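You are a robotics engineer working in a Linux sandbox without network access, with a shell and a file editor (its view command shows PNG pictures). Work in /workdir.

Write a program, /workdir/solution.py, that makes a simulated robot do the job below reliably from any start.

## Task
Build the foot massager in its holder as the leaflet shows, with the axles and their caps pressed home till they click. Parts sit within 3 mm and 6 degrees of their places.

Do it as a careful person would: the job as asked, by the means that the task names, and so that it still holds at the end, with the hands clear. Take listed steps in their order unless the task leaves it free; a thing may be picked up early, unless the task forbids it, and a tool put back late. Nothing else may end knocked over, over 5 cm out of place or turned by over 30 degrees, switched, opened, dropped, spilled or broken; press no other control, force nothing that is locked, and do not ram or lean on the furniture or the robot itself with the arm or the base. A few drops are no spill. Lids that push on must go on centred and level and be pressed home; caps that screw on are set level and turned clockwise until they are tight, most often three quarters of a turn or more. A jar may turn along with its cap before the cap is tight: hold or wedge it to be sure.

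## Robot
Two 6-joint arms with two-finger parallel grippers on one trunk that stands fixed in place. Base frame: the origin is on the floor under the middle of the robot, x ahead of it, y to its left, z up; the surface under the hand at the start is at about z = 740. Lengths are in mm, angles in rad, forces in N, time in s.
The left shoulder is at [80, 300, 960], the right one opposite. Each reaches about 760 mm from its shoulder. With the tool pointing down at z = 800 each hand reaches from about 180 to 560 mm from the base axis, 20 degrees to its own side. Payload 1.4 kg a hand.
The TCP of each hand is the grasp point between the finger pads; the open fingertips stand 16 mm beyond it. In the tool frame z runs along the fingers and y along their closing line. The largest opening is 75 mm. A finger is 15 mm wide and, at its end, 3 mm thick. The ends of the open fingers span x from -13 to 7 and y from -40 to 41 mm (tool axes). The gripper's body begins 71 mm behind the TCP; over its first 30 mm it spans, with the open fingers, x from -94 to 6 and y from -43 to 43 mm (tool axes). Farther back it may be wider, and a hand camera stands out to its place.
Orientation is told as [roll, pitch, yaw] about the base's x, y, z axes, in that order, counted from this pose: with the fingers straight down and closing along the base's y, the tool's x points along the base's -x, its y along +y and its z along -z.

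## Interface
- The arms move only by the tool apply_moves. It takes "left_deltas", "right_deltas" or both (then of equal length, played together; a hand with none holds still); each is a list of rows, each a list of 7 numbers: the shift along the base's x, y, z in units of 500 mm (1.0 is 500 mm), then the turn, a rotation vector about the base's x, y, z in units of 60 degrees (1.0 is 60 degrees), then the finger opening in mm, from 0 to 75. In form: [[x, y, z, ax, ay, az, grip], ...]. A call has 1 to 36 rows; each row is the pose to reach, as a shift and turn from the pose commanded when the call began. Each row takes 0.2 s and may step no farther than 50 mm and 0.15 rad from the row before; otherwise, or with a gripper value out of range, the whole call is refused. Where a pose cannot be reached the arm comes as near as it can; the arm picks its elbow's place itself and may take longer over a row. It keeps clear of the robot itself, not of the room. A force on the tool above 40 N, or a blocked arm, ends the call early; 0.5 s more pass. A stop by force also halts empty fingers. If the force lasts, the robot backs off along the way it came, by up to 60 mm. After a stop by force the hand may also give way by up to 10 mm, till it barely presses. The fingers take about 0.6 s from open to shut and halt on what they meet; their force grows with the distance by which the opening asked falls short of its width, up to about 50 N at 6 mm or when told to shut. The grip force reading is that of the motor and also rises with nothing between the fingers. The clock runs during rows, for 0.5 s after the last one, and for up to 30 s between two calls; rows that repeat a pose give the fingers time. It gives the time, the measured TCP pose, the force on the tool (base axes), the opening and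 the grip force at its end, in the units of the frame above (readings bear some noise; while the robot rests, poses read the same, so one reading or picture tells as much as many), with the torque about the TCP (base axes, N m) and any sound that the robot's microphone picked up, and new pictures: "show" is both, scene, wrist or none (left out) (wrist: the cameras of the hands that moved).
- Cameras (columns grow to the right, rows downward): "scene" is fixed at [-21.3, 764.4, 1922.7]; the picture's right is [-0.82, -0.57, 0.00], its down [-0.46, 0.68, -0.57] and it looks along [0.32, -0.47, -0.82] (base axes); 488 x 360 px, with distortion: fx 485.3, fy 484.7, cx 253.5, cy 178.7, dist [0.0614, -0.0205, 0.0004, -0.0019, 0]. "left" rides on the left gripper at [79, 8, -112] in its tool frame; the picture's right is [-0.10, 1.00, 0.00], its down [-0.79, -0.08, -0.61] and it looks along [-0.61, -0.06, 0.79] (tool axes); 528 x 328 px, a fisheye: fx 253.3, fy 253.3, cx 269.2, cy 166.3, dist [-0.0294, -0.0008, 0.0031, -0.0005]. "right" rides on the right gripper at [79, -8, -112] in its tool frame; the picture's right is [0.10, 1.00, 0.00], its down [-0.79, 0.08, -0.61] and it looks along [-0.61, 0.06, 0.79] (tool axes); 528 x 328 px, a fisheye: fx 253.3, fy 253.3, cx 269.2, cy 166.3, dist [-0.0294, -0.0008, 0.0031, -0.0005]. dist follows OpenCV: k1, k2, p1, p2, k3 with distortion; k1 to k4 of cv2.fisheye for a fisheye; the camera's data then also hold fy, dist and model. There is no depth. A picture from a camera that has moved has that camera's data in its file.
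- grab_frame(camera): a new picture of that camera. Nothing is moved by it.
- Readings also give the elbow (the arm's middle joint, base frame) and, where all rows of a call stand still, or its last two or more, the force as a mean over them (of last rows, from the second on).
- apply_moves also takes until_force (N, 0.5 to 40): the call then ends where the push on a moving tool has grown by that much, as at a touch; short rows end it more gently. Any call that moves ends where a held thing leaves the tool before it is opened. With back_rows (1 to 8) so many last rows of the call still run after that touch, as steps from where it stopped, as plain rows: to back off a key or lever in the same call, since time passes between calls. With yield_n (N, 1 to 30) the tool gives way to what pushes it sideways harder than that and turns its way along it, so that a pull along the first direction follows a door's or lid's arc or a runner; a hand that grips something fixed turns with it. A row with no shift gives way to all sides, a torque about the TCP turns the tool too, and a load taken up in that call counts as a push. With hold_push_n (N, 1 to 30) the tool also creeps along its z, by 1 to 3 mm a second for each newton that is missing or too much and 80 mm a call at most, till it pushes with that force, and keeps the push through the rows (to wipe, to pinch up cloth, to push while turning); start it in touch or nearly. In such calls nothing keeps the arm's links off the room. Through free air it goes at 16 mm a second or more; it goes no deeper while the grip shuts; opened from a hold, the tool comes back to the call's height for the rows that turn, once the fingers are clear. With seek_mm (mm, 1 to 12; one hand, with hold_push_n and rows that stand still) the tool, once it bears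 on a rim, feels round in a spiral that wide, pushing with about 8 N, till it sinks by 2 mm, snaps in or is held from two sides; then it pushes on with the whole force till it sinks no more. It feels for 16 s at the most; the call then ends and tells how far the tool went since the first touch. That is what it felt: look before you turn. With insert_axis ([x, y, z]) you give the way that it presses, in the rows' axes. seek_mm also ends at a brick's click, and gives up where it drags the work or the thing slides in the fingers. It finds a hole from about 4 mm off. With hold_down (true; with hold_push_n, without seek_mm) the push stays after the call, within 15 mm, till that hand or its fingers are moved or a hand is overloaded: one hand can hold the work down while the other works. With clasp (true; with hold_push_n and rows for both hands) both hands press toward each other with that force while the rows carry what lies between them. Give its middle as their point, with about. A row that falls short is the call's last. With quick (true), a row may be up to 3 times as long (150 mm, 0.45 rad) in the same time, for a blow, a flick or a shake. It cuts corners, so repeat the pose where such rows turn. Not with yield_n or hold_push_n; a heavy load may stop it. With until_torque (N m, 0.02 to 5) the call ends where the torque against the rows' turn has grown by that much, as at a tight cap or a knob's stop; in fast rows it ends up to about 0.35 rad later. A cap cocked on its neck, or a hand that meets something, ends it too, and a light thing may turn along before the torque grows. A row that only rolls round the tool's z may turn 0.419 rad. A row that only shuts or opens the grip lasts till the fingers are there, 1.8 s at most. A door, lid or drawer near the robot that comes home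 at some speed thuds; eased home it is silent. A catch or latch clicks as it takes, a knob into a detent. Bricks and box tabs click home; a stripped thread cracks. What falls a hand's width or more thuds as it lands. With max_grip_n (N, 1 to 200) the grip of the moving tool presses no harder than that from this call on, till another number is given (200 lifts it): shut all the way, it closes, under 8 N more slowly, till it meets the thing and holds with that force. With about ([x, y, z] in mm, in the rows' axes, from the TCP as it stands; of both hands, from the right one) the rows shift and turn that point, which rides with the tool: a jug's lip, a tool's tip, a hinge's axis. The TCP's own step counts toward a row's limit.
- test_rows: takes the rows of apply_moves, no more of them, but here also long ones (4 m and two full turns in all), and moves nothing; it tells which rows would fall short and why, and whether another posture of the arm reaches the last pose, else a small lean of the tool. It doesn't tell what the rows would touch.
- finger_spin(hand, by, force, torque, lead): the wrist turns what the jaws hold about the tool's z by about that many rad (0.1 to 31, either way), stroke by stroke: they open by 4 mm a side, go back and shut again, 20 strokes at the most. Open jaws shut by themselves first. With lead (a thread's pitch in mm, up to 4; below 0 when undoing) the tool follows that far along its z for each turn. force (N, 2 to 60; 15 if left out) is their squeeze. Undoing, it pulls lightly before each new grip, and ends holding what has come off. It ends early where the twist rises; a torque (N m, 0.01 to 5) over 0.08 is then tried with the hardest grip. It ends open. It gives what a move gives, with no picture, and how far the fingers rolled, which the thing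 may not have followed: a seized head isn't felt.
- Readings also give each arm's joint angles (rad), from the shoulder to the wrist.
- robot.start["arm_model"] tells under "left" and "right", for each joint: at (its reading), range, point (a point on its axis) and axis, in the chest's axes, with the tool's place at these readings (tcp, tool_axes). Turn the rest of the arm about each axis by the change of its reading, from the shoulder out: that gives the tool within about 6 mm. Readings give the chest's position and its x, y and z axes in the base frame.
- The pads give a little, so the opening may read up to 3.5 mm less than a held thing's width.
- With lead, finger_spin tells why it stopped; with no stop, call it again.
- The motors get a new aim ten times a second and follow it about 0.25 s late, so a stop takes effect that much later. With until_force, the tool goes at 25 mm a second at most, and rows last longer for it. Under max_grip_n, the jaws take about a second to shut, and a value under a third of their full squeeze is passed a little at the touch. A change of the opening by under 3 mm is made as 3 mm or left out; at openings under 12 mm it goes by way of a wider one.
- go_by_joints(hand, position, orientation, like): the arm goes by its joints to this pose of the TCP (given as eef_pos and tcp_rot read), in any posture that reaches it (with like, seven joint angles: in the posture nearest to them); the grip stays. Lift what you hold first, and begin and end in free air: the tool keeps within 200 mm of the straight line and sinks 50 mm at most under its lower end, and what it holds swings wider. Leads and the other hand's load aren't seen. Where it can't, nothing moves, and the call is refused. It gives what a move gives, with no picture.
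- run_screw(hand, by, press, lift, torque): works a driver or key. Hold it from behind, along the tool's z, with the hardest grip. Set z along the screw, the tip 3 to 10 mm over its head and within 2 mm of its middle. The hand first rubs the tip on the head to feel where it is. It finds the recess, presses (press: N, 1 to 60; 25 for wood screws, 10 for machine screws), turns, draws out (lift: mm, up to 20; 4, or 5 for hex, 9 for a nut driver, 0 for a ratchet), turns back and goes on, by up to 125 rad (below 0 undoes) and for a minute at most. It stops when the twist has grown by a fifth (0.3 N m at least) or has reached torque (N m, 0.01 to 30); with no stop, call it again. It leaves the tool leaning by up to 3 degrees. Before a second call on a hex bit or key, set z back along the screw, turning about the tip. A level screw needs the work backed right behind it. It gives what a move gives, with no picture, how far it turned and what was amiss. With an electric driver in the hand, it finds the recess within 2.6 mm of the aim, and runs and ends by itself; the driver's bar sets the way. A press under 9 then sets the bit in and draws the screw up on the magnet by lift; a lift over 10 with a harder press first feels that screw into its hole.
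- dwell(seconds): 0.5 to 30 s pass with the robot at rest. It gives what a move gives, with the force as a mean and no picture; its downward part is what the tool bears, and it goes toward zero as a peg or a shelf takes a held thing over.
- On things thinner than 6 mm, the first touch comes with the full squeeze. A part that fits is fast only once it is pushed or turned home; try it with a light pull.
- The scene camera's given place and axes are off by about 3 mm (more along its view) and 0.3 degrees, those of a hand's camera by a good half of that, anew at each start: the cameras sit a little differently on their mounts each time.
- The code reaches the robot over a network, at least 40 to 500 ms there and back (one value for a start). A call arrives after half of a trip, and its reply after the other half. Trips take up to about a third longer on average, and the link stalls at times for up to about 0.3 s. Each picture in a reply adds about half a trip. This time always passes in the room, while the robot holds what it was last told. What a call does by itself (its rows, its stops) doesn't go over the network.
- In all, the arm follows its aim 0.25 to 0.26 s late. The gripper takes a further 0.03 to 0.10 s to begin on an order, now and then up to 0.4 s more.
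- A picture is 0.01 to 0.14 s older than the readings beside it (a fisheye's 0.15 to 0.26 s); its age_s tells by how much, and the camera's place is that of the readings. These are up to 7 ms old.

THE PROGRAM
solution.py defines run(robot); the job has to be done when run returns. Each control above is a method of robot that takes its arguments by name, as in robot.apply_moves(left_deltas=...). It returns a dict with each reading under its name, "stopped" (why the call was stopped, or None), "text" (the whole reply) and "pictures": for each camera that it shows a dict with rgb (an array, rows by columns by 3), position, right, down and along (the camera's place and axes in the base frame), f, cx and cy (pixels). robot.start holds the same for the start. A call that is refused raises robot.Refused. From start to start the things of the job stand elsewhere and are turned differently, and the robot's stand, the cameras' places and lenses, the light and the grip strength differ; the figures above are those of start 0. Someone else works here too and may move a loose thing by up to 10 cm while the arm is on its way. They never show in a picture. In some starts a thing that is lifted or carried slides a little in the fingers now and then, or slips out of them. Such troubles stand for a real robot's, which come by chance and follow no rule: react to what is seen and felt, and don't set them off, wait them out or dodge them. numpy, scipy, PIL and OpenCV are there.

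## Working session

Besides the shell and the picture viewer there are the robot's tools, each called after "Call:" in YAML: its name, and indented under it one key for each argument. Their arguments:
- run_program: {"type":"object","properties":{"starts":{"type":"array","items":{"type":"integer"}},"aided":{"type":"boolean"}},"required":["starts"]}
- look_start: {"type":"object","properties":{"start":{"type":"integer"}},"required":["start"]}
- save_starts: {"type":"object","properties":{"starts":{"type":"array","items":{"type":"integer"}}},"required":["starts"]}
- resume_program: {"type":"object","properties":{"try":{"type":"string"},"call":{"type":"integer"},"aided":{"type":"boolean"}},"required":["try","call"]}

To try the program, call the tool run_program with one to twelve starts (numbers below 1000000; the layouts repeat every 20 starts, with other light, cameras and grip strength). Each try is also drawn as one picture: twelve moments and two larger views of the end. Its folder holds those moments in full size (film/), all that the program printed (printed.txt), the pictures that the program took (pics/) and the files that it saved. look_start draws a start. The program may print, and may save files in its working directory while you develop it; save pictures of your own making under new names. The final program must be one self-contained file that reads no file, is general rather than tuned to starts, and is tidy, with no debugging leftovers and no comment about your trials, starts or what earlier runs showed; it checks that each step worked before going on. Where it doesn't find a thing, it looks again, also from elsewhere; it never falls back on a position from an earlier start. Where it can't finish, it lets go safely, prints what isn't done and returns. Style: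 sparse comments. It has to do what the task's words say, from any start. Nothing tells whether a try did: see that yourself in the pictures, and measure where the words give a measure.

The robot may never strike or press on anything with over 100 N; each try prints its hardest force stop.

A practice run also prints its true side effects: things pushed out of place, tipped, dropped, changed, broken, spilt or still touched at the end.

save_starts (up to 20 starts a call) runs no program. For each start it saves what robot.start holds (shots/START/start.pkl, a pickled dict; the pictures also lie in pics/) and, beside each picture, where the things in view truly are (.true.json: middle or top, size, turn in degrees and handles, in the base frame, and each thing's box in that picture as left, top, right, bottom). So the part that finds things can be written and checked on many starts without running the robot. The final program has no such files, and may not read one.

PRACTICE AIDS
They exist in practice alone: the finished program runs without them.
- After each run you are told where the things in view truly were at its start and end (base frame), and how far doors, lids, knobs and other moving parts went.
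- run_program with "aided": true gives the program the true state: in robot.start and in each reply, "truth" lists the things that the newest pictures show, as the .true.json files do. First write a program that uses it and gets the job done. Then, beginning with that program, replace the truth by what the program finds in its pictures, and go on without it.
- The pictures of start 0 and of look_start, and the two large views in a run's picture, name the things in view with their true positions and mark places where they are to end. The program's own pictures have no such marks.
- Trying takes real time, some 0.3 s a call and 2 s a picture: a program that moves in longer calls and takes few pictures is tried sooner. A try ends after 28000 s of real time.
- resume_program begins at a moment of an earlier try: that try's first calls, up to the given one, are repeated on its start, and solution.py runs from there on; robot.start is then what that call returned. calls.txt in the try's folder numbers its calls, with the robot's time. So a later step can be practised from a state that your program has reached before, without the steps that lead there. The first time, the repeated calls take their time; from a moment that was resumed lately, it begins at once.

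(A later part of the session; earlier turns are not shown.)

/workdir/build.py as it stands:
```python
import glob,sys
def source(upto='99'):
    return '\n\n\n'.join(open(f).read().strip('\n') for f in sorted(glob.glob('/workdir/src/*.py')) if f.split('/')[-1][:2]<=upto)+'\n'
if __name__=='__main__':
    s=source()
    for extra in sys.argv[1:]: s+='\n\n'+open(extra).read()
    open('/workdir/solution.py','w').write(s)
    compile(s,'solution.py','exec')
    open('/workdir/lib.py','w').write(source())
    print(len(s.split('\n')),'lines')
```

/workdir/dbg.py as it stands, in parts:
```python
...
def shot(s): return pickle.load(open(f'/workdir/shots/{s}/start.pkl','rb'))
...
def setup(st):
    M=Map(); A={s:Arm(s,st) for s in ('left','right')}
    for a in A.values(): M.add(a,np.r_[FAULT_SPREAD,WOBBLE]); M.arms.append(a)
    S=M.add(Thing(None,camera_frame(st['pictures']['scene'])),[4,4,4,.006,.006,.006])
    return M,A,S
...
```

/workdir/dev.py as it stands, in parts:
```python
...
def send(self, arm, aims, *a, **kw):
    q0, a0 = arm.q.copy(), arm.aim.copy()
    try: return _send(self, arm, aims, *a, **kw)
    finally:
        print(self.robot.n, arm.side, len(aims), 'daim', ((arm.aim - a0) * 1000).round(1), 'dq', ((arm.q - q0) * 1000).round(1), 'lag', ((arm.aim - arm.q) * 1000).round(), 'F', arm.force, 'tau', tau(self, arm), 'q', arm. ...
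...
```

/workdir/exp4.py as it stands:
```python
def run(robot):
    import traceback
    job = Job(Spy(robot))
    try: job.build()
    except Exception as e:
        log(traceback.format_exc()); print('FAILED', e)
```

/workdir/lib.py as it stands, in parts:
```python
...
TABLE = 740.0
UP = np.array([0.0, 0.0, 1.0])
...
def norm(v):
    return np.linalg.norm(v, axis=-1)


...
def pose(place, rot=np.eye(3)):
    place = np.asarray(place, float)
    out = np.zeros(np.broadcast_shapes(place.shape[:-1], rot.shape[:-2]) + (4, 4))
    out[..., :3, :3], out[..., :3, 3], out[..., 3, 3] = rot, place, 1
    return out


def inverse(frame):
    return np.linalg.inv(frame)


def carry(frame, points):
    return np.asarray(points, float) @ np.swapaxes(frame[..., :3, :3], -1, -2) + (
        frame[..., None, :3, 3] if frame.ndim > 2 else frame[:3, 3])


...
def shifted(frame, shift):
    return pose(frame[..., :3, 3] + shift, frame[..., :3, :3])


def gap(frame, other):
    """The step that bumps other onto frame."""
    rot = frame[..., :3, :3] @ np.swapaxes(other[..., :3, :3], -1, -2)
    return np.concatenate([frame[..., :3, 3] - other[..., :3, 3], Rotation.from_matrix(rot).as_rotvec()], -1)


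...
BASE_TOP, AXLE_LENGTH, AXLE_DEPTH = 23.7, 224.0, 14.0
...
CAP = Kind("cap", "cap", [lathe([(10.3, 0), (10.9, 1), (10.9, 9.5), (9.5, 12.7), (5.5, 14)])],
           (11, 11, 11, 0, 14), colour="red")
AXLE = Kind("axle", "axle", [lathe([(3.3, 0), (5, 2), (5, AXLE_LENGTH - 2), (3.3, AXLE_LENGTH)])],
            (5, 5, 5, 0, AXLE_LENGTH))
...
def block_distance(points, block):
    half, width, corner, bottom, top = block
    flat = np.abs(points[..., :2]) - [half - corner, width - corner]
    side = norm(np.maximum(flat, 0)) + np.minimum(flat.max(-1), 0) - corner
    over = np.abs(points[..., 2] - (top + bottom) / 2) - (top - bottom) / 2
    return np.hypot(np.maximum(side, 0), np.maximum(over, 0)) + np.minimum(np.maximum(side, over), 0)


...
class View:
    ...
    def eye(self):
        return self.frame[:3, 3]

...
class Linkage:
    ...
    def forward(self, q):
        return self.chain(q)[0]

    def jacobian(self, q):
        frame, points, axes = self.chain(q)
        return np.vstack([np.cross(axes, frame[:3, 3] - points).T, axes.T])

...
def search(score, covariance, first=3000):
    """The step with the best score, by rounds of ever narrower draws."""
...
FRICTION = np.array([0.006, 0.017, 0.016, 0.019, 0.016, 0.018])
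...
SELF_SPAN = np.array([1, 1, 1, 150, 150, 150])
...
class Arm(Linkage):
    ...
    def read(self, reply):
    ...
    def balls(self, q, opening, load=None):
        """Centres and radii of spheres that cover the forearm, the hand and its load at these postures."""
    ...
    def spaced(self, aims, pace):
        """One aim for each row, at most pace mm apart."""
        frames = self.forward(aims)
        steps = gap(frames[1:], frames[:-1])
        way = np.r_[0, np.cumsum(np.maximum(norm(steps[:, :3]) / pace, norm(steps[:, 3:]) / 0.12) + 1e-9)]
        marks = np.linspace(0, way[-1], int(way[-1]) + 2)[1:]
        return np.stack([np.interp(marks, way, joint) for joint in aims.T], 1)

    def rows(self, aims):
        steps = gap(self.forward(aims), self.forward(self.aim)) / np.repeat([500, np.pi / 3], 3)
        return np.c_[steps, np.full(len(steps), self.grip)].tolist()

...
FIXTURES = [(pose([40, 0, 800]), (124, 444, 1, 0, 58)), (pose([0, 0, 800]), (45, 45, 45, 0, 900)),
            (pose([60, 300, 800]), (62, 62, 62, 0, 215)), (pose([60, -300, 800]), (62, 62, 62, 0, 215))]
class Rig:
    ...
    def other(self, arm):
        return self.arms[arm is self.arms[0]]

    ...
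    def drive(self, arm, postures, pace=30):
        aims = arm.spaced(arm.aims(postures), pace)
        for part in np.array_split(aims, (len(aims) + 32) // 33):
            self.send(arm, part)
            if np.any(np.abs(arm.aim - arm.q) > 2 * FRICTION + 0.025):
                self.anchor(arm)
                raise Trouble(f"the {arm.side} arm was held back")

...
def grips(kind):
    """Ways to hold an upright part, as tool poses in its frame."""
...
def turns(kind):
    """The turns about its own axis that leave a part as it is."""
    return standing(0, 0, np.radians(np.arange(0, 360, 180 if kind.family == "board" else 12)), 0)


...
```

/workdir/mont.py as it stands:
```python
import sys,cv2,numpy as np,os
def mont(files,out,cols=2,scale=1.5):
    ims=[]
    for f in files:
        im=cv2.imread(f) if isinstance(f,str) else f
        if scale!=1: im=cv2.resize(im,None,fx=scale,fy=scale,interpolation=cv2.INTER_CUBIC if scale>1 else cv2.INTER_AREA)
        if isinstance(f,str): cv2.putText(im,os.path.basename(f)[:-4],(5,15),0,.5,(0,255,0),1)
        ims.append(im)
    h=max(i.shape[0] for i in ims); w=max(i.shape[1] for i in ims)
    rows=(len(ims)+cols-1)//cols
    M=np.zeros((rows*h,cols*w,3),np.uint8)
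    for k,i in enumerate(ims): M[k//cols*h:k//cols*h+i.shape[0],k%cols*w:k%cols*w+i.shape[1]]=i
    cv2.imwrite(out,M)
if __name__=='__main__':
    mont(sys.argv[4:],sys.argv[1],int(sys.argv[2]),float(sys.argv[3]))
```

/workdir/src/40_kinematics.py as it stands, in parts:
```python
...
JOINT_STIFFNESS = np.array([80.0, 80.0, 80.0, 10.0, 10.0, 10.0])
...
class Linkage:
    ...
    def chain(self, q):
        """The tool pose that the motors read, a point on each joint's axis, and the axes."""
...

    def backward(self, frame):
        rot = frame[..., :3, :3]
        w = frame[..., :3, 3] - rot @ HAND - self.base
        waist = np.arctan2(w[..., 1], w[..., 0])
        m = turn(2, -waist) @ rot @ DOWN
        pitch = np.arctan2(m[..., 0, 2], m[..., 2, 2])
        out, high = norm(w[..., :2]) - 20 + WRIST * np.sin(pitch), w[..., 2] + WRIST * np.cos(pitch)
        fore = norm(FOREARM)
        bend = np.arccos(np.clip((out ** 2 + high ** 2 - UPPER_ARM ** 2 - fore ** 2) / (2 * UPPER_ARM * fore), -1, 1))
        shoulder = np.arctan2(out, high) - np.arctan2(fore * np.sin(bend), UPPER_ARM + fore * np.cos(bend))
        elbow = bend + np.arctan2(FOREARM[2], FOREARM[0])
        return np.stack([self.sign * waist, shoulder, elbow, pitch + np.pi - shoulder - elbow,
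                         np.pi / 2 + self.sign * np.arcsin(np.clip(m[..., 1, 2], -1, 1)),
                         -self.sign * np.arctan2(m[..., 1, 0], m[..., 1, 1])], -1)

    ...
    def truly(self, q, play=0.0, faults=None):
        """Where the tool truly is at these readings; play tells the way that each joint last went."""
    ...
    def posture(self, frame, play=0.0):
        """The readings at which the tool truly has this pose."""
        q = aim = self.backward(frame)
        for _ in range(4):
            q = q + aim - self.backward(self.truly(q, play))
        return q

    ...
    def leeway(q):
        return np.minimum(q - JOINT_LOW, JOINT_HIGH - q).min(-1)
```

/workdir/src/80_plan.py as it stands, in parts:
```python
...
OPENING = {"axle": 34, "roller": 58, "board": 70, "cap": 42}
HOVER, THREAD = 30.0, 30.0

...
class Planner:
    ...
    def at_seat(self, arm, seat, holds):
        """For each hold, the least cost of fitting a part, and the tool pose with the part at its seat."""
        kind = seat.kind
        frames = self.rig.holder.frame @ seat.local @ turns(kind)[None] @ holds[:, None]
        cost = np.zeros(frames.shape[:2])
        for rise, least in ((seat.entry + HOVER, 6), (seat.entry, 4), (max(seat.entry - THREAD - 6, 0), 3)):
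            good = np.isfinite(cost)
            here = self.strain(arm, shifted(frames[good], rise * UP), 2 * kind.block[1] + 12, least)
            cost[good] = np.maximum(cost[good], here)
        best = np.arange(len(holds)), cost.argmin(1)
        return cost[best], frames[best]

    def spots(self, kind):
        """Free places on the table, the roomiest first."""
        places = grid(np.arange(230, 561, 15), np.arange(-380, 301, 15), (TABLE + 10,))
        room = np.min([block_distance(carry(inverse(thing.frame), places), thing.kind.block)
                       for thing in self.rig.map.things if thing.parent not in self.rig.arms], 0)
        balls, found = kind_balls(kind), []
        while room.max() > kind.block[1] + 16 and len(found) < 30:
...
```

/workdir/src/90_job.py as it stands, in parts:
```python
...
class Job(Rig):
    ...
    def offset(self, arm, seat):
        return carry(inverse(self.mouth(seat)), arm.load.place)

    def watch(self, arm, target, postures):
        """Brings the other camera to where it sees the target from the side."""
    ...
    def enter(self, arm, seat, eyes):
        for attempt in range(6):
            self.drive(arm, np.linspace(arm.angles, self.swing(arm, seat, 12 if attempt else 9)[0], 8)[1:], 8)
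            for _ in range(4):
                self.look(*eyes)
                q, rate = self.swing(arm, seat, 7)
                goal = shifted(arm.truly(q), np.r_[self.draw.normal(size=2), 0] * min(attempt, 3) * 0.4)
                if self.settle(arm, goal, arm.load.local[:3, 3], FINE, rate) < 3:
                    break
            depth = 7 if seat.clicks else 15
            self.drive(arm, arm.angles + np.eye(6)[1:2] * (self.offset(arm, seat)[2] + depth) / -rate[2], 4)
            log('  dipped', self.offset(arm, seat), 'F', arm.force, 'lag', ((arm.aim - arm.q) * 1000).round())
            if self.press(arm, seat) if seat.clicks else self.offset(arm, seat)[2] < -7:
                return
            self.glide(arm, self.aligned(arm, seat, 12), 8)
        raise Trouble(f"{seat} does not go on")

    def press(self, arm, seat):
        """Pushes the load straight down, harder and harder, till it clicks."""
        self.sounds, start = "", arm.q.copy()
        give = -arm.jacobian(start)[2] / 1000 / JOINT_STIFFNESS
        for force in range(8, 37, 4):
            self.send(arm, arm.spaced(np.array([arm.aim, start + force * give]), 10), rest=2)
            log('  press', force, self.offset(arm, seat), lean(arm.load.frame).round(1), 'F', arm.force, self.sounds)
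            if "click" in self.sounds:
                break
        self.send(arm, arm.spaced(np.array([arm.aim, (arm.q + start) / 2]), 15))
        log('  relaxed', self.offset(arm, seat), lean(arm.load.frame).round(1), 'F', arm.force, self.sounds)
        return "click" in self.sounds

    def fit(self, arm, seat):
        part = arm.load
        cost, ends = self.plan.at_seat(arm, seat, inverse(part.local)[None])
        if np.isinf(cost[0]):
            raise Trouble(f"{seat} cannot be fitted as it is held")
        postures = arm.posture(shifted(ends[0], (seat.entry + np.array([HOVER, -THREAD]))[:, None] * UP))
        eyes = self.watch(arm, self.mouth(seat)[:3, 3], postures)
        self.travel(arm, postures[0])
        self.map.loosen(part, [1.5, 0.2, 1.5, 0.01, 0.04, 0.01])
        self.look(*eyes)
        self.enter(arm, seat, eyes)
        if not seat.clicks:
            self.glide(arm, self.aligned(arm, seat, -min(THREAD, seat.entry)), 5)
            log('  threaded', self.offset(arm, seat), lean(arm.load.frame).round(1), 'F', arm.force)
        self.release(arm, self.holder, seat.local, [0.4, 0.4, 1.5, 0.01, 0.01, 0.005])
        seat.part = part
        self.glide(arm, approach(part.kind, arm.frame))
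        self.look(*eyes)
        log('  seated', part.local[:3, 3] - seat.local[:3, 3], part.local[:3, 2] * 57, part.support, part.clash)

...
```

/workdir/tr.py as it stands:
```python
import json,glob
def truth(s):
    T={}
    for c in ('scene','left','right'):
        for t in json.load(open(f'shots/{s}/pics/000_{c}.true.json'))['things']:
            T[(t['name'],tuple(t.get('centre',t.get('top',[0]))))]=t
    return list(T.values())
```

```bash
cd /workdir; cut -c1-700 runs/011_start2/log.txt | head -30; python3 - <<'EOF'
import pickle,re,collections
D=pickle.load(open('/workdir/runs/011_start2/rows.pkl','rb'))
C=collections.Counter(re.sub(r'[-\d.]+','N',d[3])[:150] for d in D)
for k,v in C.most_common(14): print(v,k)
EOF
```

```text
dict_keys(['stopped', 'text', 'every row is in reach', 'pictures']) every row is in reach
dict_keys(['stopped', 'text', 'every row is in reach', 'pictures']) every row is in reach
dict_keys(['stopped', 'text', 'every row is in reach', 'pictures']) every row is in reach
dict_keys(['stopped', 'text', 'left hand would fall short', 'pictures']) left hand would fall short: row 10, 11 (row 10: the arm would meet the robot's body; short by 4.0 mm and 0.017 rad; another posture of the arm reaches the last pose)
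dict_keys(['stopped', 'text', 'every row is in reach', 'pictures']) every row is in reach
339 every row is in reach
34 right hand would fall short: row N (row N: the arm would meet the robot's body; short by N mm and N rad; no clear posture reaches the last pose from h
29 left hand would fall short: row N (row N: the arm would meet the other arm; short by N mm and N rad; no clear posture reaches the last pose from here;
28 left hand would fall short: row N (row N: the arm would meet the robot's body; short by N mm and N rad; no clear posture reaches the last pose from he
20 left hand would fall short: row N, N (row N: the arm would meet the robot's body; short by N mm and N rad; no clear posture reaches the last pose from
16 right hand would fall short: row N, N (row N: the arm would meet the robot's body; short by N mm and N rad; no clear posture reaches the last pose fro
12 right hand would fall short: row N, N, N (row N: the arm would meet the robot's body; short by N mm and N rad; no clear posture reaches the last pose 
7 left hand would fall short: row N, N, N (row N: the arm would meet the robot's body; short by N mm and N rad; no clear posture reaches the last pose f
7 left hand would fall short: row N (row N: the arm would meet the other arm; short by N mm and N rad; another posture of the arm reaches the last pose)
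6 left hand would fall short: row N, N, N, N (row N: the arm would meet the robot's body; short by N mm and N rad; no clear posture reaches the last pos
3 left hand would fall short: row N (row N: joint N at its end (N is at the shoulder); short by N mm and N rad; another posture of the arm reaches the l
2 left hand would fall short: row N, N, N (row N: the arm would meet the robot's body; short by N mm and N rad; another posture of the arm reaches the l
2 right hand would fall short: row N (row N: the arm would meet the robot's body; short by N mm and N rad; another posture of the arm reaches the last p
2 right hand would fall short: row N, N, N, N (row N: the arm would meet the robot's body; short by N mm and N rad; no clear posture reaches the last po
```

```bash
cd /workdir; cat > an7.py <<'EOF'
from dbg import *
import re
D=pickle.load(open('/workdir/runs/011_start2/rows.pkl','rb'))
M,A,S=setup(shot(2))
for a in A.values(): a.faults*=0
rows=[]
for side,aims,oq,text in D:
    arm=A[side]; other=A['right' if side=='left' else 'left']
    m=re.search(r'\(row (\d+): (.*?);',text)
    first=int(m.group(1))-1 if m else len(aims); why=m.group(2) if m else ''
    c,r=arm.balls(aims,75)
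    ds=[(block_distance(carry(inverse(f),c),b)-r) for f,b in FIXTURES[:2]]
    th,sz=other.balls(oq,75)
    do=np.array([(cdist(cc,th)-sz-r[:,None]).min() for cc in c])
    for k in range(min(first+1,len(aims))):
        bad=k==first
        rows.append((bad*(1 if 'body' in why else 2 if 'other' in why else 3),ds[0][k].min(),ds[1][k].min(),do[k],ds[0][k].argmin(),ds[1][k].argmin(),len(r)))
R=np.array(rows)
ok=R[R[:,0]==0]; b=R[R[:,0]==1]; o=R[R[:,0]==2]
print('ok shelf',np.sort(ok[:,1])[:40].round()); print('ok pole',np.sort(ok[:,2])[:20].round()); print('ok other',np.sort(ok[:,3])[:40].round())
print('bad body',np.sort(b[:,1:3].min(1))[::-1].round())
print(b[np.argsort(-b[:,1:3].min(1))][:25].round())
print('bad other',np.sort(o[:,3])[::-1].round())
EOF
python3 an7.py
```

```text
ok shelf [-21. -19. -17. -11. -10. -10.  -9.  -9.  -9.  -7.  -6.  -6.  -5.  -4.  -4.  -4.  -4.  -4.  -4.  -3.  -3.  -3.  -3.  -2.  -2.  -2.  -2.  -2.  -1.  -1.  -1.  -1.  -1.  -1.  -0.  -0.  -0.  -0.   0.
   0.]
ok pole [-40. -37. -35. -31. -31. -28. -24. -15. -12. -12.  -8.  -7.  -6.  -5.  -4.  -4.  -3.  -3.  -1.   1.]
ok other [-16.  -9.  -8.  -8.  -7.  -6.  -4.  -2.  -2.  -2.  -2.  -0.  -0.  -0.   0.   1.   1.   2.   3.   3.   3.   4.   5.   6.   6.   7.   7.  10.  10.  11.  12.  13.  13.  13.  13.  13.  15.  15.  16.
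  16.]
bad body [ 70.  65.  63.  54.  53.  50.  32.   5.   3.   3.   2.   2.   2.   2.  -2.  -3.  -3.  -4.  -4.  -4.  -4.  -4.  -5.  -5.  -5.  -5.  -5.  -6.  -6.  -6.  -6.  -7.  -7.  -7.  -7.  -8.  -8.  -8.  -8.
  -8.  -8.  -8.  -8.  -8.  -9.  -9.  -9.  -9. -10. -10. -10. -10. -10. -10. -10. -11. -11. -11. -12. -12. -12. -12. -12. -12. -12. -13. -13. -13. -14. -14. -14. -14. -14. -14. -15. -15. -15. -15.
 -16. -16. -16. -16. -16. -16. -16. -17. -17. -17. -18. -18. -18. -18. -18. -18. -19. -19. -20. -20. -20. -21. -22. -22. -22. -22. -23. -25. -25. -25. -25. -25. -26. -28. -28. -28. -29. -29. -30.
 -30. -30. -31. -31. -31. -31. -32. -33. -35. -36. -37. -37. -39.]
[[  1.  70. 181. 471.  16.   8. 127.]
 [  1.  65. 209. 493.  16.   3. 127.]
 [  1.  63. 116. 401.  15. 126. 127.]
 [  1.  54. 209. 493.  15.   4. 127.]
 [  1.  53. 169. 437.  16.  78. 127.]
 [  1.  50. 193. 500.  40.   0. 127.]
 [  1.  32. 169. 479.  15. 126. 127.]
 [  1.   5. 119. 358. 126. 126. 127.]
 [  1.   3. 214. 493. 126.   0. 127.]
 [  1.   3. 101. 328. 126.   1. 127.]
 [  1.  11.   2.  91. 126.   1. 127.]
 [  1.   2. 109. 386.  85.  74. 127.]
 [  1.   2.  91. 291. 126.   0. 127.]
 [  1.   2.  58. 385.  15.  73. 127.]
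 [  1.  -2. 118. 333. 126.   0. 127.]
 [  1.  -3. 123. 441.  80. 126. 127.]
 [  1.  -3. 200. 449. 126.  79. 127.]
 [  1.  -4. 137. 411.  16.  80. 127.]
 [  1.  -4.  91. 352.  16.  74. 127.]
 [  1.  -4. 114. 321. 126.   0. 127.]
 [  1.  -4.  22. 102.  55.   1. 127.]
 [  1.  -4. 130. 478.  72. 126. 127.]
 [  1.  -5.  90. 256. 126.   1. 127.]
 [  1.  -5. 244. 531.  74.   0. 127.]
 [  1.  -5. 125. 426.  80.  80. 127.]]
bad other [ 35.  32.  31.  23.  21.  18.  18.  14.  10.  10.   9.   9.   8.   7.   5.   5.   4.   3.   2.   1.  -0.  -1.  -3.  -4.  -4.  -5.  -5.  -6.  -7.  -7.  -8.  -9. -10. -10. -12. -12. -13. -16.]
```

```bash
cd /workdir; cat >> an7.py <<'EOF'
print()
for side,aims,oq,text in D:
    arm=A[side]; other=A['right' if side=='left' else 'left']
    m=re.search(r'\(row (\d+): (.*?);',text)
    if not m: continue
    q=aims[int(m.group(1))-1]; c,r=arm.balls(q,75)
    ds=[(block_distance(carry(inverse(f),c),b)-r).min() for f,b in FIXTURES]
    th,sz=other.balls(oq,75); dd=(cdist(c,th)-sz-r[:,None])
    if 'body' in m.group(2) and min(ds[:2])>10: print(side,q,arm.forward(q)[:3,3],arm.forward(q)[:3,2],np.round(ds))
    if 'other' in m.group(2) and dd.min()>15: print('other',dd.min().round(),np.unravel_index(dd.argmin(),dd.shape),q,oq)
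EOF
python3 an7.py | tail -16
```

```text
bad other [ 35.  32.  31.  23.  21.  18.  18.  14.  10.  10.   9.   9.   8.   7.   5.   5.   4.   3.   2.   1.  -0.  -1.  -3.  -4.  -4.  -5.  -5.  -6.  -7.  -7.  -8.  -9. -10. -10. -12. -12. -13. -16.]

left [-0.16 -0.32  2.54  0.71  1.65  0.25] [236.72 331.95 867.42] [ 0.2   0.12 -0.97] [ 50. 193.  -8. 512.]
left [ 0.23 -0.64  2.51  0.91  1.4  -0.26] [211.57 247.23 919.23] [ 0.31 -0.24 -0.92] [ 54. 209. -27. 436.]
left [ 0.67 -0.91  2.54  1.17  2.13  0.84] [185.2  278.35 939.91] [ 0.56  0.24 -0.8 ] [ 70. 181. -19. 444.]
left [ 1.22 -0.63  2.45  1.36  2.21  1.57] [156.34 219.6  937.61] [ 0.55  0.23 -0.8 ] [ 63. 116.  -7. 388.]
right [ 0.12 -0.48  2.49  1.23  1.88  1.38] [ 174.55 -296.05  901.09] [-0.05 -0.31 -0.95] [ 32. 169. 409.  -5.]
right [ 0.25 -0.43  2.5   0.78  1.61  0.  ] [ 237.52 -262.18  894.05] [ 0.29  0.03 -0.96] [ 65. 209. 459. -17.]
right [ 0.6  -0.6   2.46  0.88  1.47 -0.2 ] [ 199.91 -193.82  926.21] [ 0.26  0.3  -0.92] [ 53. 169. 370. -20.]
other 35.0 (np.int64(3), np.int64(10)) [ 1.    1.16  1.43 -0.06  1.31 -0.59] [ 0.79 -0.02  1.6   1.32  1.55 -0.02]
other 21.0 (np.int64(8), np.int64(74)) [1.01 0.13 1.68 1.42 2.28 1.67] [ 0.79 -0.02  1.6   1.32  1.55 -0.02]
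other 31.0 (np.int64(111), np.int64(12)) [ 0.75  0.87  1.15  1.22  0.52 -1.42] [ 0.6  -0.03  1.57  1.37  1.59  1.42]
other 18.0 (np.int64(111), np.int64(16)) [1.06 0.3  2.06 0.01 2.74 0.75] [ 0.6  -0.03  1.57  1.37  1.59  1.42]
other 18.0 (np.int64(4), np.int64(15)) [ 1.05  1.32  0.79  1.13  1.45 -0.3 ] [ 0.6  -0.03  1.57  1.37  1.59  1.42]
other 32.0 (np.int64(6), np.int64(70)) [ 0.76  0.81  1.23  0.56  0.5  -0.92] [ 0.6  -0.03  1.57  1.37  1.59  1.42]
other 23.0 (np.int64(4), np.int64(10)) [1.04 1.18 1.12 0.37 2.45 0.71] [ 0.88 -0.05  1.59  1.32  1.59 -1.42]
```

```bash
cd /workdir; python3 - <<'EOF'
s=open('/workdir/src/40_kinematics.py').read()
s=s.replace('''    def backward(self, frame):''','''    def pushing(self, q, force):
        """What to ask of the soft joints so that the tool, held up at q, bears straight down with this force."""
        frame, points, axes = self.chain(q)
        return q - force * np.cross(axes, frame[..., None, :3, 3] - points)[..., 2] / 1000 / JOINT_STIFFNESS

    def backward(self, frame):''')
open('/workdir/src/40_kinematics.py','w').write(s)
EOF
cat > t7.py <<'EOF'
from dbg import *
M,A,S=setup(shot(2))
def fmax(arm,q):
    out=np.zeros(len(q)); ok=np.ones(len(q),bool)
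    for f in range(0,41,2):
        a=arm.pushing(q,f); c,r=arm.balls(a,20)
        d=np.min([(block_distance(carry(inverse(F),c),b)-r).min(1) for F,b in FIXTURES],0)
        ok&=(d>8)&(arm.leeway(a)>.02); out[ok]=f
    return out
for kind,h in ((AXLE,-14),(CAP,200)):
  print(kind.name)
  for x in (365,380,430,480,530):
    line=''
    for y in (-300,-250,-200,-150,-100,-50,0,50,100,150,200):
        cell=[]
        for arm in A.values():
            F=(pose([x,y,TABLE+BASE_TOP+h])@turns(kind)[None]@grips(kind)[:,None]).reshape(-1,4,4)
            q=arm.posture(F); q2=arm.posture(shifted(F,44*UP))
            g=(arm.leeway(q)>.08)&(arm.leeway(q2)>.08)&(norm(gap(arm.truly(q),F)*SELF_SPAN)<1)
            cell.append('%2d'%fmax(arm,q[g]).max() if g.any() else '--')
        line+=' '+'/'.join(cell)
    print(x,line)
EOF
python3 t7.py
```

```text
axle
365  40/40 40/40 40/40 40/40 40/40 40/40 40/40 40/40 40/40 40/40 40/40
380  40/40 40/40 40/40 40/40 40/40 40/40 40/40 40/40 40/40 40/40 40/40
430  40/40 40/40 40/40 40/40 40/40 40/40 40/40 40/40 40/40 40/40 40/40
480  40/40 40/40 40/40 40/40 40/40 40/40 40/40 40/40 40/40 40/40 40/40
530  --/40 40/40 40/40 40/40 40/40 40/40 40/40 40/40 40/40 40/40 40/40
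cap
365  --/40 --/40 40/40 40/40 40/40 40/40 40/40 40/40 40/40 40/40 40/40
380  --/40 --/40 40/40 40/40 40/40 40/40 40/40 40/40 40/40 40/40 40/40
430  --/40 --/40 40/40 40/40 40/40 40/40 40/40 40/40 40/40 40/40 40/40
480  --/40 --/40 --/40 40/40 40/40 40/40 40/40 40/40 40/40 40/40 40/--
530  --/40 --/40 --/40 --/40 40/40 40/40 40/40 40/40 40/40 40/-- 40/--
```

```bash
cd /workdir; python3 - <<'EOF'
s=open('/workdir/src/80_plan.py').read()
s=s.replace("HOVER, THREAD = 30.0, 30.0","HOVER, THREAD, HARDEST = 30.0, 30.0, 36")
s=s.replace('''            cost[good] = np.maximum(cost[good], here)
        best = np.arange(len(holds)), cost.argmin(1)
''','''            cost[good] = np.maximum(cost[good], here)
        good = np.isfinite(cost)
        if seat.clicks and good.any():
            aims = arm.pushing(arm.posture(frames[good]), HARDEST)
            centres, radii = arm.balls(aims, 30)
            room = np.min([(block_distance(carry(inverse(frame), centres), block) - radii).min(1)
                           for frame, block in FIXTURES], 0) - 12
            cost[good] += np.where((room > 0) & (arm.leeway(aims) > 0.04), 2 * np.exp(-np.abs(room) / 8), np.inf)
        best = np.arange(len(holds)), cost.argmin(1)
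''')
open('/workdir/src/80_plan.py','w').write(s)
s=open('/workdir/src/90_job.py').read()
s=s.replace('''            self.drive(arm, arm.angles + np.eye(6)[1:2] * (self.offset(arm, seat)[2] + depth) / -rate[2], 4)
''','''            aim = arm.aim.copy()
            aim[1] = arm.q[1] + FRICTION[1] - (self.offset(arm, seat)[2] + depth) / rate[2]
            self.send(arm, arm.spaced(np.array([arm.aim, aim]), 4))
''')
s=s.replace('''        give = -arm.jacobian(start)[2] / 1000 / JOINT_STIFFNESS
        for force in range(8, 37, 4):
            self.send(arm, arm.spaced(np.array([arm.aim, start + force * give]), 10), rest=2)
''','''        for force in range(8, HARDEST + 1, 4):
            self.send(arm, arm.spaced(np.array([arm.aim, arm.pushing(start, force)]), 10), rest=2)
''')
s=s.replace('''        eyes = self.watch(arm''','''        if seat.clicks:
            postures = np.vstack([postures, arm.pushing(postures[1], HARDEST / 2), arm.pushing(postures[1], HARDEST)])
        eyes = self.watch(arm''')
s=s.replace("np.array([HOVER, -THREAD]))[:, None]","np.array([HOVER, -min(THREAD, seat.entry)]))[:, None]")
open('/workdir/src/90_job.py','w').write(s)
EOF
python3 build.py dev.py exp4.py
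```

```text
1490 lines
```

Call:
run_program:
  starts: [2]

```text
start 2: the program ran to its end; ended at 324 s after 249 calls; force stops 0; side effects: fm axle1 is still touched; picture: runs/012_start2/film.png
truly, at the start (base frame, mm): ribbed roller middle [277.0, 190.0, 761.0], turned 111.0 degrees; knobbed roller middle [214.0, -158.0, 761.0], turned -95.0 degrees; ribbed roller middle [509.0, -26.0, 761.0], turned -156.0 degrees; knobbed roller middle [317.0, -273.0, 761.0], turned -161.0 degrees; ribbed roller middle [323.0, 265.0, 761.0], turned -100.0 degrees; knobbed roller middle [291.0, -122.0, 761.0], turned -23.0 degrees; middle rail middle [242.0, -3.0, 747.0], turned -91.0 degrees; knobbed roller middle [393.0, -406.0, 761.0], turned -62.0 degrees; ribbed roller middle [498.0, 39.0, 761.0], turned -167.0 degrees; knobbed roller middle [480.0, -89.0, 761.0], turned -10.0 degrees; ribbed roller middle [278.0, -350.0, 761.0], turned -133.0 degrees; knobbed roller middle [353.0, 404.0, 761.0], turned 93.0 degrees; ribbed roller middle [355.0, 207.0, 761.0], turned -2.0 degrees; end board middle [230.0, 378.0, 749.0], turned -90.0 degrees; wooden axle middle [462.0, -192.0, 860.0], turned -85.0 degrees; wooden axle middle [466.0, -240.0, 860.0], turned -85.0 degrees
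truly, at the end (base frame, mm): ribbed roller middle [277.0, 190.0, 761.0], turned 111.0 degrees; knobbed roller middle [214.0, -158.0, 761.0], turned -95.0 degrees; ribbed roller middle [509.0, -26.0, 761.0], turned -156.0 degrees; knobbed roller middle [317.0, -273.0, 761.0], turned -161.0 degrees; ribbed roller middle [323.0, 265.0, 761.0], turned -100.0 degrees; knobbed roller middle [291.0, -122.0, 761.0], turned -23.0 degrees; middle rail middle [242.0, -3.0, 747.0], turned -91.0 degrees; knobbed roller middle [393.0, -406.0, 761.0], turned -62.0 degrees; ribbed roller middle [498.0, 39.0, 761.0], turned -167.0 degrees; knobbed roller middle [480.0, -89.0, 761.0], turned -10.0 degrees; ribbed roller middle [278.0, -350.0, 761.0], turned -133.0 degrees; knobbed roller middle [353.0, 404.0, 761.0], turned 93.0 degrees; ribbed roller middle [355.0, 207.0, 761.0], turned -2.0 degrees; end board middle [230.0, 378.0, 749.0], turned -90.0 degrees; wooden axle middle [382.0, 108.0, 878.0], turned -81.0 degrees; wooden axle middle [462.0, -235.0, 860.0], turned -83.0 degrees
FAILED the axle at -14 mm over hole 3 does not go on
```

```bash
cd /workdir; grep -v "^  look\|^  settle" runs/012_start2/log.txt | cut -c1-200 | head -48
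```

```text
PLAN #22 the axle at -14 mm over hole 3 left [ 465.52 -189.53  747.98] [ 0.25 -0.83 -0.5 ] None 0.3
  width 8.9 in hand [85.94 -2.09 55.46] [-0.86 -0.   -0.51]
  dipped [ 1.11  1.32 -3.51] F [-0.2  0.7  3.6] lag [  6.  31.   7.  12. -12. -11.]
  press 8 [ 2.85  0.09 -4.62] 0.9 F [-0.2 -1.1  4.3] 
  press 12 [ 4.16 -0.51 -7.17] 1.5 F [ 2.2 -2.6  6.7] 
  press 16 [  7.05   1.27 -10.11] 2.0 F [ 2.8 -2.7  9.8] 
  press 20 [  8.54   1.55 -11.75] 2.4 F [ 1.6 -2.1 13.2] 
  press 24 [ 10.09   1.83 -15.93] 2.9 F [ 0.7 -2.5 16.7] 
   #56 ['heard: snap', 'heard']
  press 28 [ 12.01   4.69 -20.09] 3.3 F [ 2.  -2.3 20.4] 
  press 32 [ 13.31   6.2  -23.1 ] 3.7 F [ 1.4 -2.  23. ] 
  press 36 [ 14.84   5.68 -23.67] 3.9 F [ 3.1 -3.6 26.9] 
  relaxed [  4.22   1.34 -13.07] 1.9 F [-0.2 -1.6 -0.6] 
  dipped [ 0.34 -3.22 -1.73] F [-2.8  0.2  5.2] lag [ -1.  29.   3. -28.  -0.  -7.]
  press 8 [ 1.29 -5.9  -1.71] 1.6 F [ 1.3 -1.2  5.3] 
  press 12 [ 2.84 -6.08 -2.63] 1.6 F [ 1.3 -1.7  9.2] 
  press 16 [ 4.1  -4.46 -4.17] 1.4 F [ 2.7 -2.8 12.6] 
  press 20 [ 3.97 -3.56 -5.14] 1.5 F [-0.5 -2.8 16.9] 
  press 24 [ 6.44 -0.88 -9.14] 1.4 F [-0.6 -2.2 19.1] 
  press 28 [  8.     0.43 -11.75] 1.5 F [-1.2 -3.4 22.9] 
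  press 32 [  8.22   0.38 -12.27] 1.7 F [-0.3 -1.5 27.1] 
  press 36 [  8.95   0.5  -12.98] 2.0 F [-1.6 -0.8 32.8] 
  relaxed [-0.98 -5.3  -1.29] 1.7 F [ 0.9 -0.3  2.8] 
  dipped [-0.58 -0.83 -1.65] F [-1.8  0.7  4.2] lag [  5.  29.   2. -32. -16.  14.]
  press 8 [ 1.26 -2.69 -2.2 ] 0.2 F [ 1.1 -1.8  6.4] 
  press 12 [ 0.75 -1.74 -3.18] 0.5 F [ 0.4 -0.9  9.1] 
  press 16 [ 2.85 -0.88 -4.92] 0.9 F [-0.1 -0.6 13.8] 
  press 20 [ 5.39  0.16 -6.63] 1.2 F [ 0.1 -2.3 18. ] 
  press 24 [  5.4    3.3  -10.22] 1.8 F [-0.4 -1.1 20.7] 
  press 28 [  7.33   3.49 -12.11] 2.1 F [ 1.5 -1.3 23.7] 
  press 32 [  7.45   3.93 -12.7 ] 2.3 F [-1.3 -1.2 27.7] 
  press 36 [  9.73   3.28 -13.24] 2.5 F [-0.5 -0.9 31.7] 
  relaxed [-1.24 -2.01 -1.79] 0.1 F [-0.1  0.4  2.9] 
  dipped [ 2.27 -0.53 -2.04] F [-0.5  1.3  4. ] lag [ -2.  31.  14. -39. -17.   3.]
  press 8 [ 3.38 -2.31 -2.41] 0.4 F [-0.1 -1.6  4.8] 
  press 12 [ 4.36 -1.87 -3.46] 0.6 F [ 1.1 -1.9  7.1] 
  press 16 [ 5.26 -0.27 -5.16] 0.9 F [-0.6 -0.8 15.4] 
  press 20 [ 6.98 -0.54 -5.93] 1.0 F [-2.1 -1.5 17.9] 
  press 24 [  7.53   4.62 -11.23] 1.8 F [-0.6 -1.1 21. ] 
  press 28 [ 10.52   3.73 -12.09] 1.9 F [ 0.6 -1.2 22.7] 
  press 32 [  9.67   4.52 -12.66] 2.1 F [-0.4 -1.1 28.2] 
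  press 36 [ 12.2    3.88 -13.25] 2.3 F [-0.9 -1.4 30.5] 
  relaxed [ 1.09 -1.75 -1.54] 0.3 F [-0.2 -0.6  2.2] 
  dipped [ 1.64 -0.68 -2.05] F [-1.9  1.2  4. ] lag [ -4.  29.  -1. -29.  -2.   7.]
  press 8 [ 3.98 -3.83 -2.37] 0.7 F [ 0.2 -1.3  5.6] 
  press 12 [ 4.22 -3.26 -3.24] 0.9 F [ 1.1 -2.9  7.7] 
  press 16 [ 6.04 -2.05 -4.68] 1.2 F [ 0.8 -0.2 13.8] 
  press 20 [ 6.26 -1.35 -5.96] 1.4 F [ 0.3  0.  17. ] 
```

```bash
cd /workdir; sed -n 11,75p runs/012_start2/log.txt | grep -v "press"| cut -c1-200; ls runs/012_start2/*.jpg | sed -n 12,40p | xargs -n1 basename | tr '\n' ' '
```

```text
PLAN #22 the axle at -14 mm over hole 3 left [ 465.52 -189.53  747.98] [ 0.25 -0.83 -0.5 ] None 0.3
  look #24 left moved [-1.7  1.3 -2.4] 0.36deg sup 99099590090 0.3s
  look #26 left moved [1.1 0.1 1. ] 0.41deg sup 990985905 0.2s
  settle #27 1 1 calls [-0.5  1.1 -8.3  0.6  0.3 -0.4] -> [ 0.5 -0.   1.6 -0.2 -0.7 -0.6]
  look #29 left moved [ 0.6  0.  -0.2] 0.18deg sup 990485904 0.2s
  width 8.9 in hand [85.94 -2.09 55.46] [-0.86 -0.   -0.51]
  look #34 left moved [-0.  -1.2  0.6] 0.29deg sup 977015989889998739 0.4s
  look #34 right moved [-0.7  0.4 -0.1] 0.82deg sup 497701599958999973 0.4s
  look #37 left moved [-1.2 -0.3 -0.3] 0.24deg sup 9789179798999998739 0.4s
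  look #37 right moved [-0.2  0.1 -0.2] 0.03deg sup 497891799959999973 0.4s
  settle #42 5 5 calls [ 6.1  1.7 -1.6  0.1 -0.6 -0. ] -> [ 0.2  0.3  0.6  0.5 -0.1 -0.6]
  look #44 left moved [0.1 0.8 0. ] 0.19deg sup 9770079697999996839 0.4s
  look #44 right moved [-0.3  0.  -0.2] 0.04deg sup 497700799989999983 0.4s
  settle #47 3 3 calls [ 0.1 -0.9  0.7 -0.  -0.2 -0. ] -> [ 0.3 -0.3  0.6 -0.1  0.1  0.3]
  look #49 left moved [-0.3  0.2 -0.3] 0.05deg sup 9780369697897995838 0.4s
  look #49 right moved [-0.2  0.1 -0.2] 0.05deg sup 397803699978979983 0.4s
  settle #49 0 0 calls [ 0.3 -0.4  0.9 -0.3  0.1 -0. ] -> [ 0.3 -0.4  0.9 -0.3  0.1 -0. ]
  dipped [ 1.11  1.32 -3.51] F [-0.2  0.7  3.6] lag [  6.  31.   7.  12. -12. -11.]
   #56 ['heard: snap', 'heard']
  relaxed [  4.22   1.34 -13.07] 1.9 F [-0.2 -1.6 -0.6] 
  look #63 left moved [-0.1 -0.9  0.2] 0.18deg sup 6790639787787956829 -kno 0.4s
  look #63 right moved [-0.  0.  0.] 0.02deg sup 06790636487879582 -kno 0.4s
  settle #69 6 6 calls [ 8.  -2.7  3.5 -0.7 -1.8 -0. ] -> [-0.1 -0.3 -0.3 -0.1  0.  -0.2]
  look #71 left moved [ 0.1 -0.3  0.8] 0.21deg sup 2780529868987566299 +cap -cap 0.6s
  look #71 right moved [-0. -0.  0.] 0.01deg sup 02780526489875629 +cap -cap 0.6s
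  settle #85 13 14 calls [ 0.2 -0.3 -1.2  0.1  0.2 -0. ] -> [ 0.8  0.1  0.2  0.3 -0.1 -0.2]
  look #87 left moved [ 0.2  0.2 -0.1] 0.13deg sup 780728978797729499 +hol +kno +cap -cap -kno -rib -hol 0.9s
  look #87 right moved [ 0.  0. -0.] 0.02deg sup 0780726487972499 +hol +kno +cap -cap -kno -rib -hol 1.0s
  settle #101 13 14 calls [ 9.9  5.9  0.3  0.3 -0.1 -0. ] -> [-0.7 -0.4  0.4  0.5  1.3 -1.2]
  look #103 left moved [0.1 0.2 0.1] 0.08deg sup 6600399585839599 +kno +cap -rib -kno -kno -rib -cap 0.6s
  look #103 right moved [-0.  -0.  -0.1] 0.03deg sup 0660033883599 +kno +cap -rib -kno -kno -rib -cap 0.7s
  settle #117 13 14 calls [-0.3 -0.7  0.2  0.4  1.3 -0. ] -> [-1.1  0.3 -0.1  0.3  0.8 -1.2]
  dipped [ 0.34 -3.22 -1.73] F [-2.8  0.2  5.2] lag [ -1.  29.   3. -28.  -0.  -7.]
  relaxed [-0.98 -5.3  -1.29] 1.7 F [ 0.9 -0.3  2.8] 
  look #131 left moved [ 0.1  0.5 -0.4] 0.17deg sup 7600398773929499 +kno +cap -kno -cap 0.6s
  look #131 right moved [ 0.  -0.  -0.1] 0.03deg sup 0760034792499 +kno +cap -kno -cap 0.6s
  settle #134 3 3 calls [ 7.9 -3.1  3.8 -0.6 -1.3 -0. ] -> [-0.7  0.7 -0.9  0.2  0.4 -0.5]
  look #136 left moved [-0.4  0.2  0. ] 0.08deg sup 7500396764638599 +kno +cap -cap -kno 0.6s
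  look #136 right moved [-0.   0.  -0.1] 0.03deg sup 0750034663599 +kno +cap -cap -kno 0.6s
  settle #142 6 6 calls [-1.   1.2 -1.   0.2  0.3 -0. ] -> [ 0.   0.6 -0.3  0.3  0.  -0.4]
  look #144 left moved [-0.3 -0.5  0.4] 0.13deg sup 7500388863829599 +kno +cap -cap -kno 0.6s
  look #144 right moved [ 0.  -0.  -0.1] 0.03deg sup 0750034682599 +kno +cap -cap -kno 0.6s
  settle #150 6 6 calls [ 1.4  1.9 -0.8  0.3  0.1 -0. ] -> [ 0.1 -0.2 -0.4  0.  -0.2 -1.2]
  look #152 left moved [ 0.7  0.  -0.1] 0.15deg sup 7490377776728599 +kno +cap -cap -kno 0.6s
  look #152 right moved [-0.  -0.  -0.1] 0.02deg sup 0749034772599 +kno +cap -cap -kno 0.6s
  settle #153 1 1 calls [-0.7 -0.9 -0.3 -0.1 -0.1 -0. ] -> [-0.3 -0.5 -0.3 -0.1 -0.2 -0. ]
  dipped [-0.58 -0.83 -1.65] F [-1.8  0.7  4.2] lag [  5.  29.   2. -32. -16.  14.]
o026_left.jpg o029_left.jpg o034_left.jpg o034_right.jpg o037_left.jpg o037_right.jpg o044_left.jpg o044_right.jpg o049_left.jpg o049_right.jpg o063_left.jpg o063_right.jpg o071_left.jpg o071_right.jpg o087_left.jpg o087_right.jpg o103_left.jpg o103_right.jpg o131_left.jpg o131_right.jpg o136_left.jpg o136_right.jpg o144_left.jpg o144_right.jpg o152_left.jpg o152_right.jpg o167_left.jpg o167_right.jpg o182_left.jpg 
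```

```bash
cd /workdir; R=runs/012_start2; python3 mont.py v/a.png 2 0.75 $R/o049_left.jpg $R/o049_right.jpg $R/o063_left.jpg $R/o063_right.jpg $R/o087_left.jpg $R/o087_right.jpg
```

```text
(no output)
```

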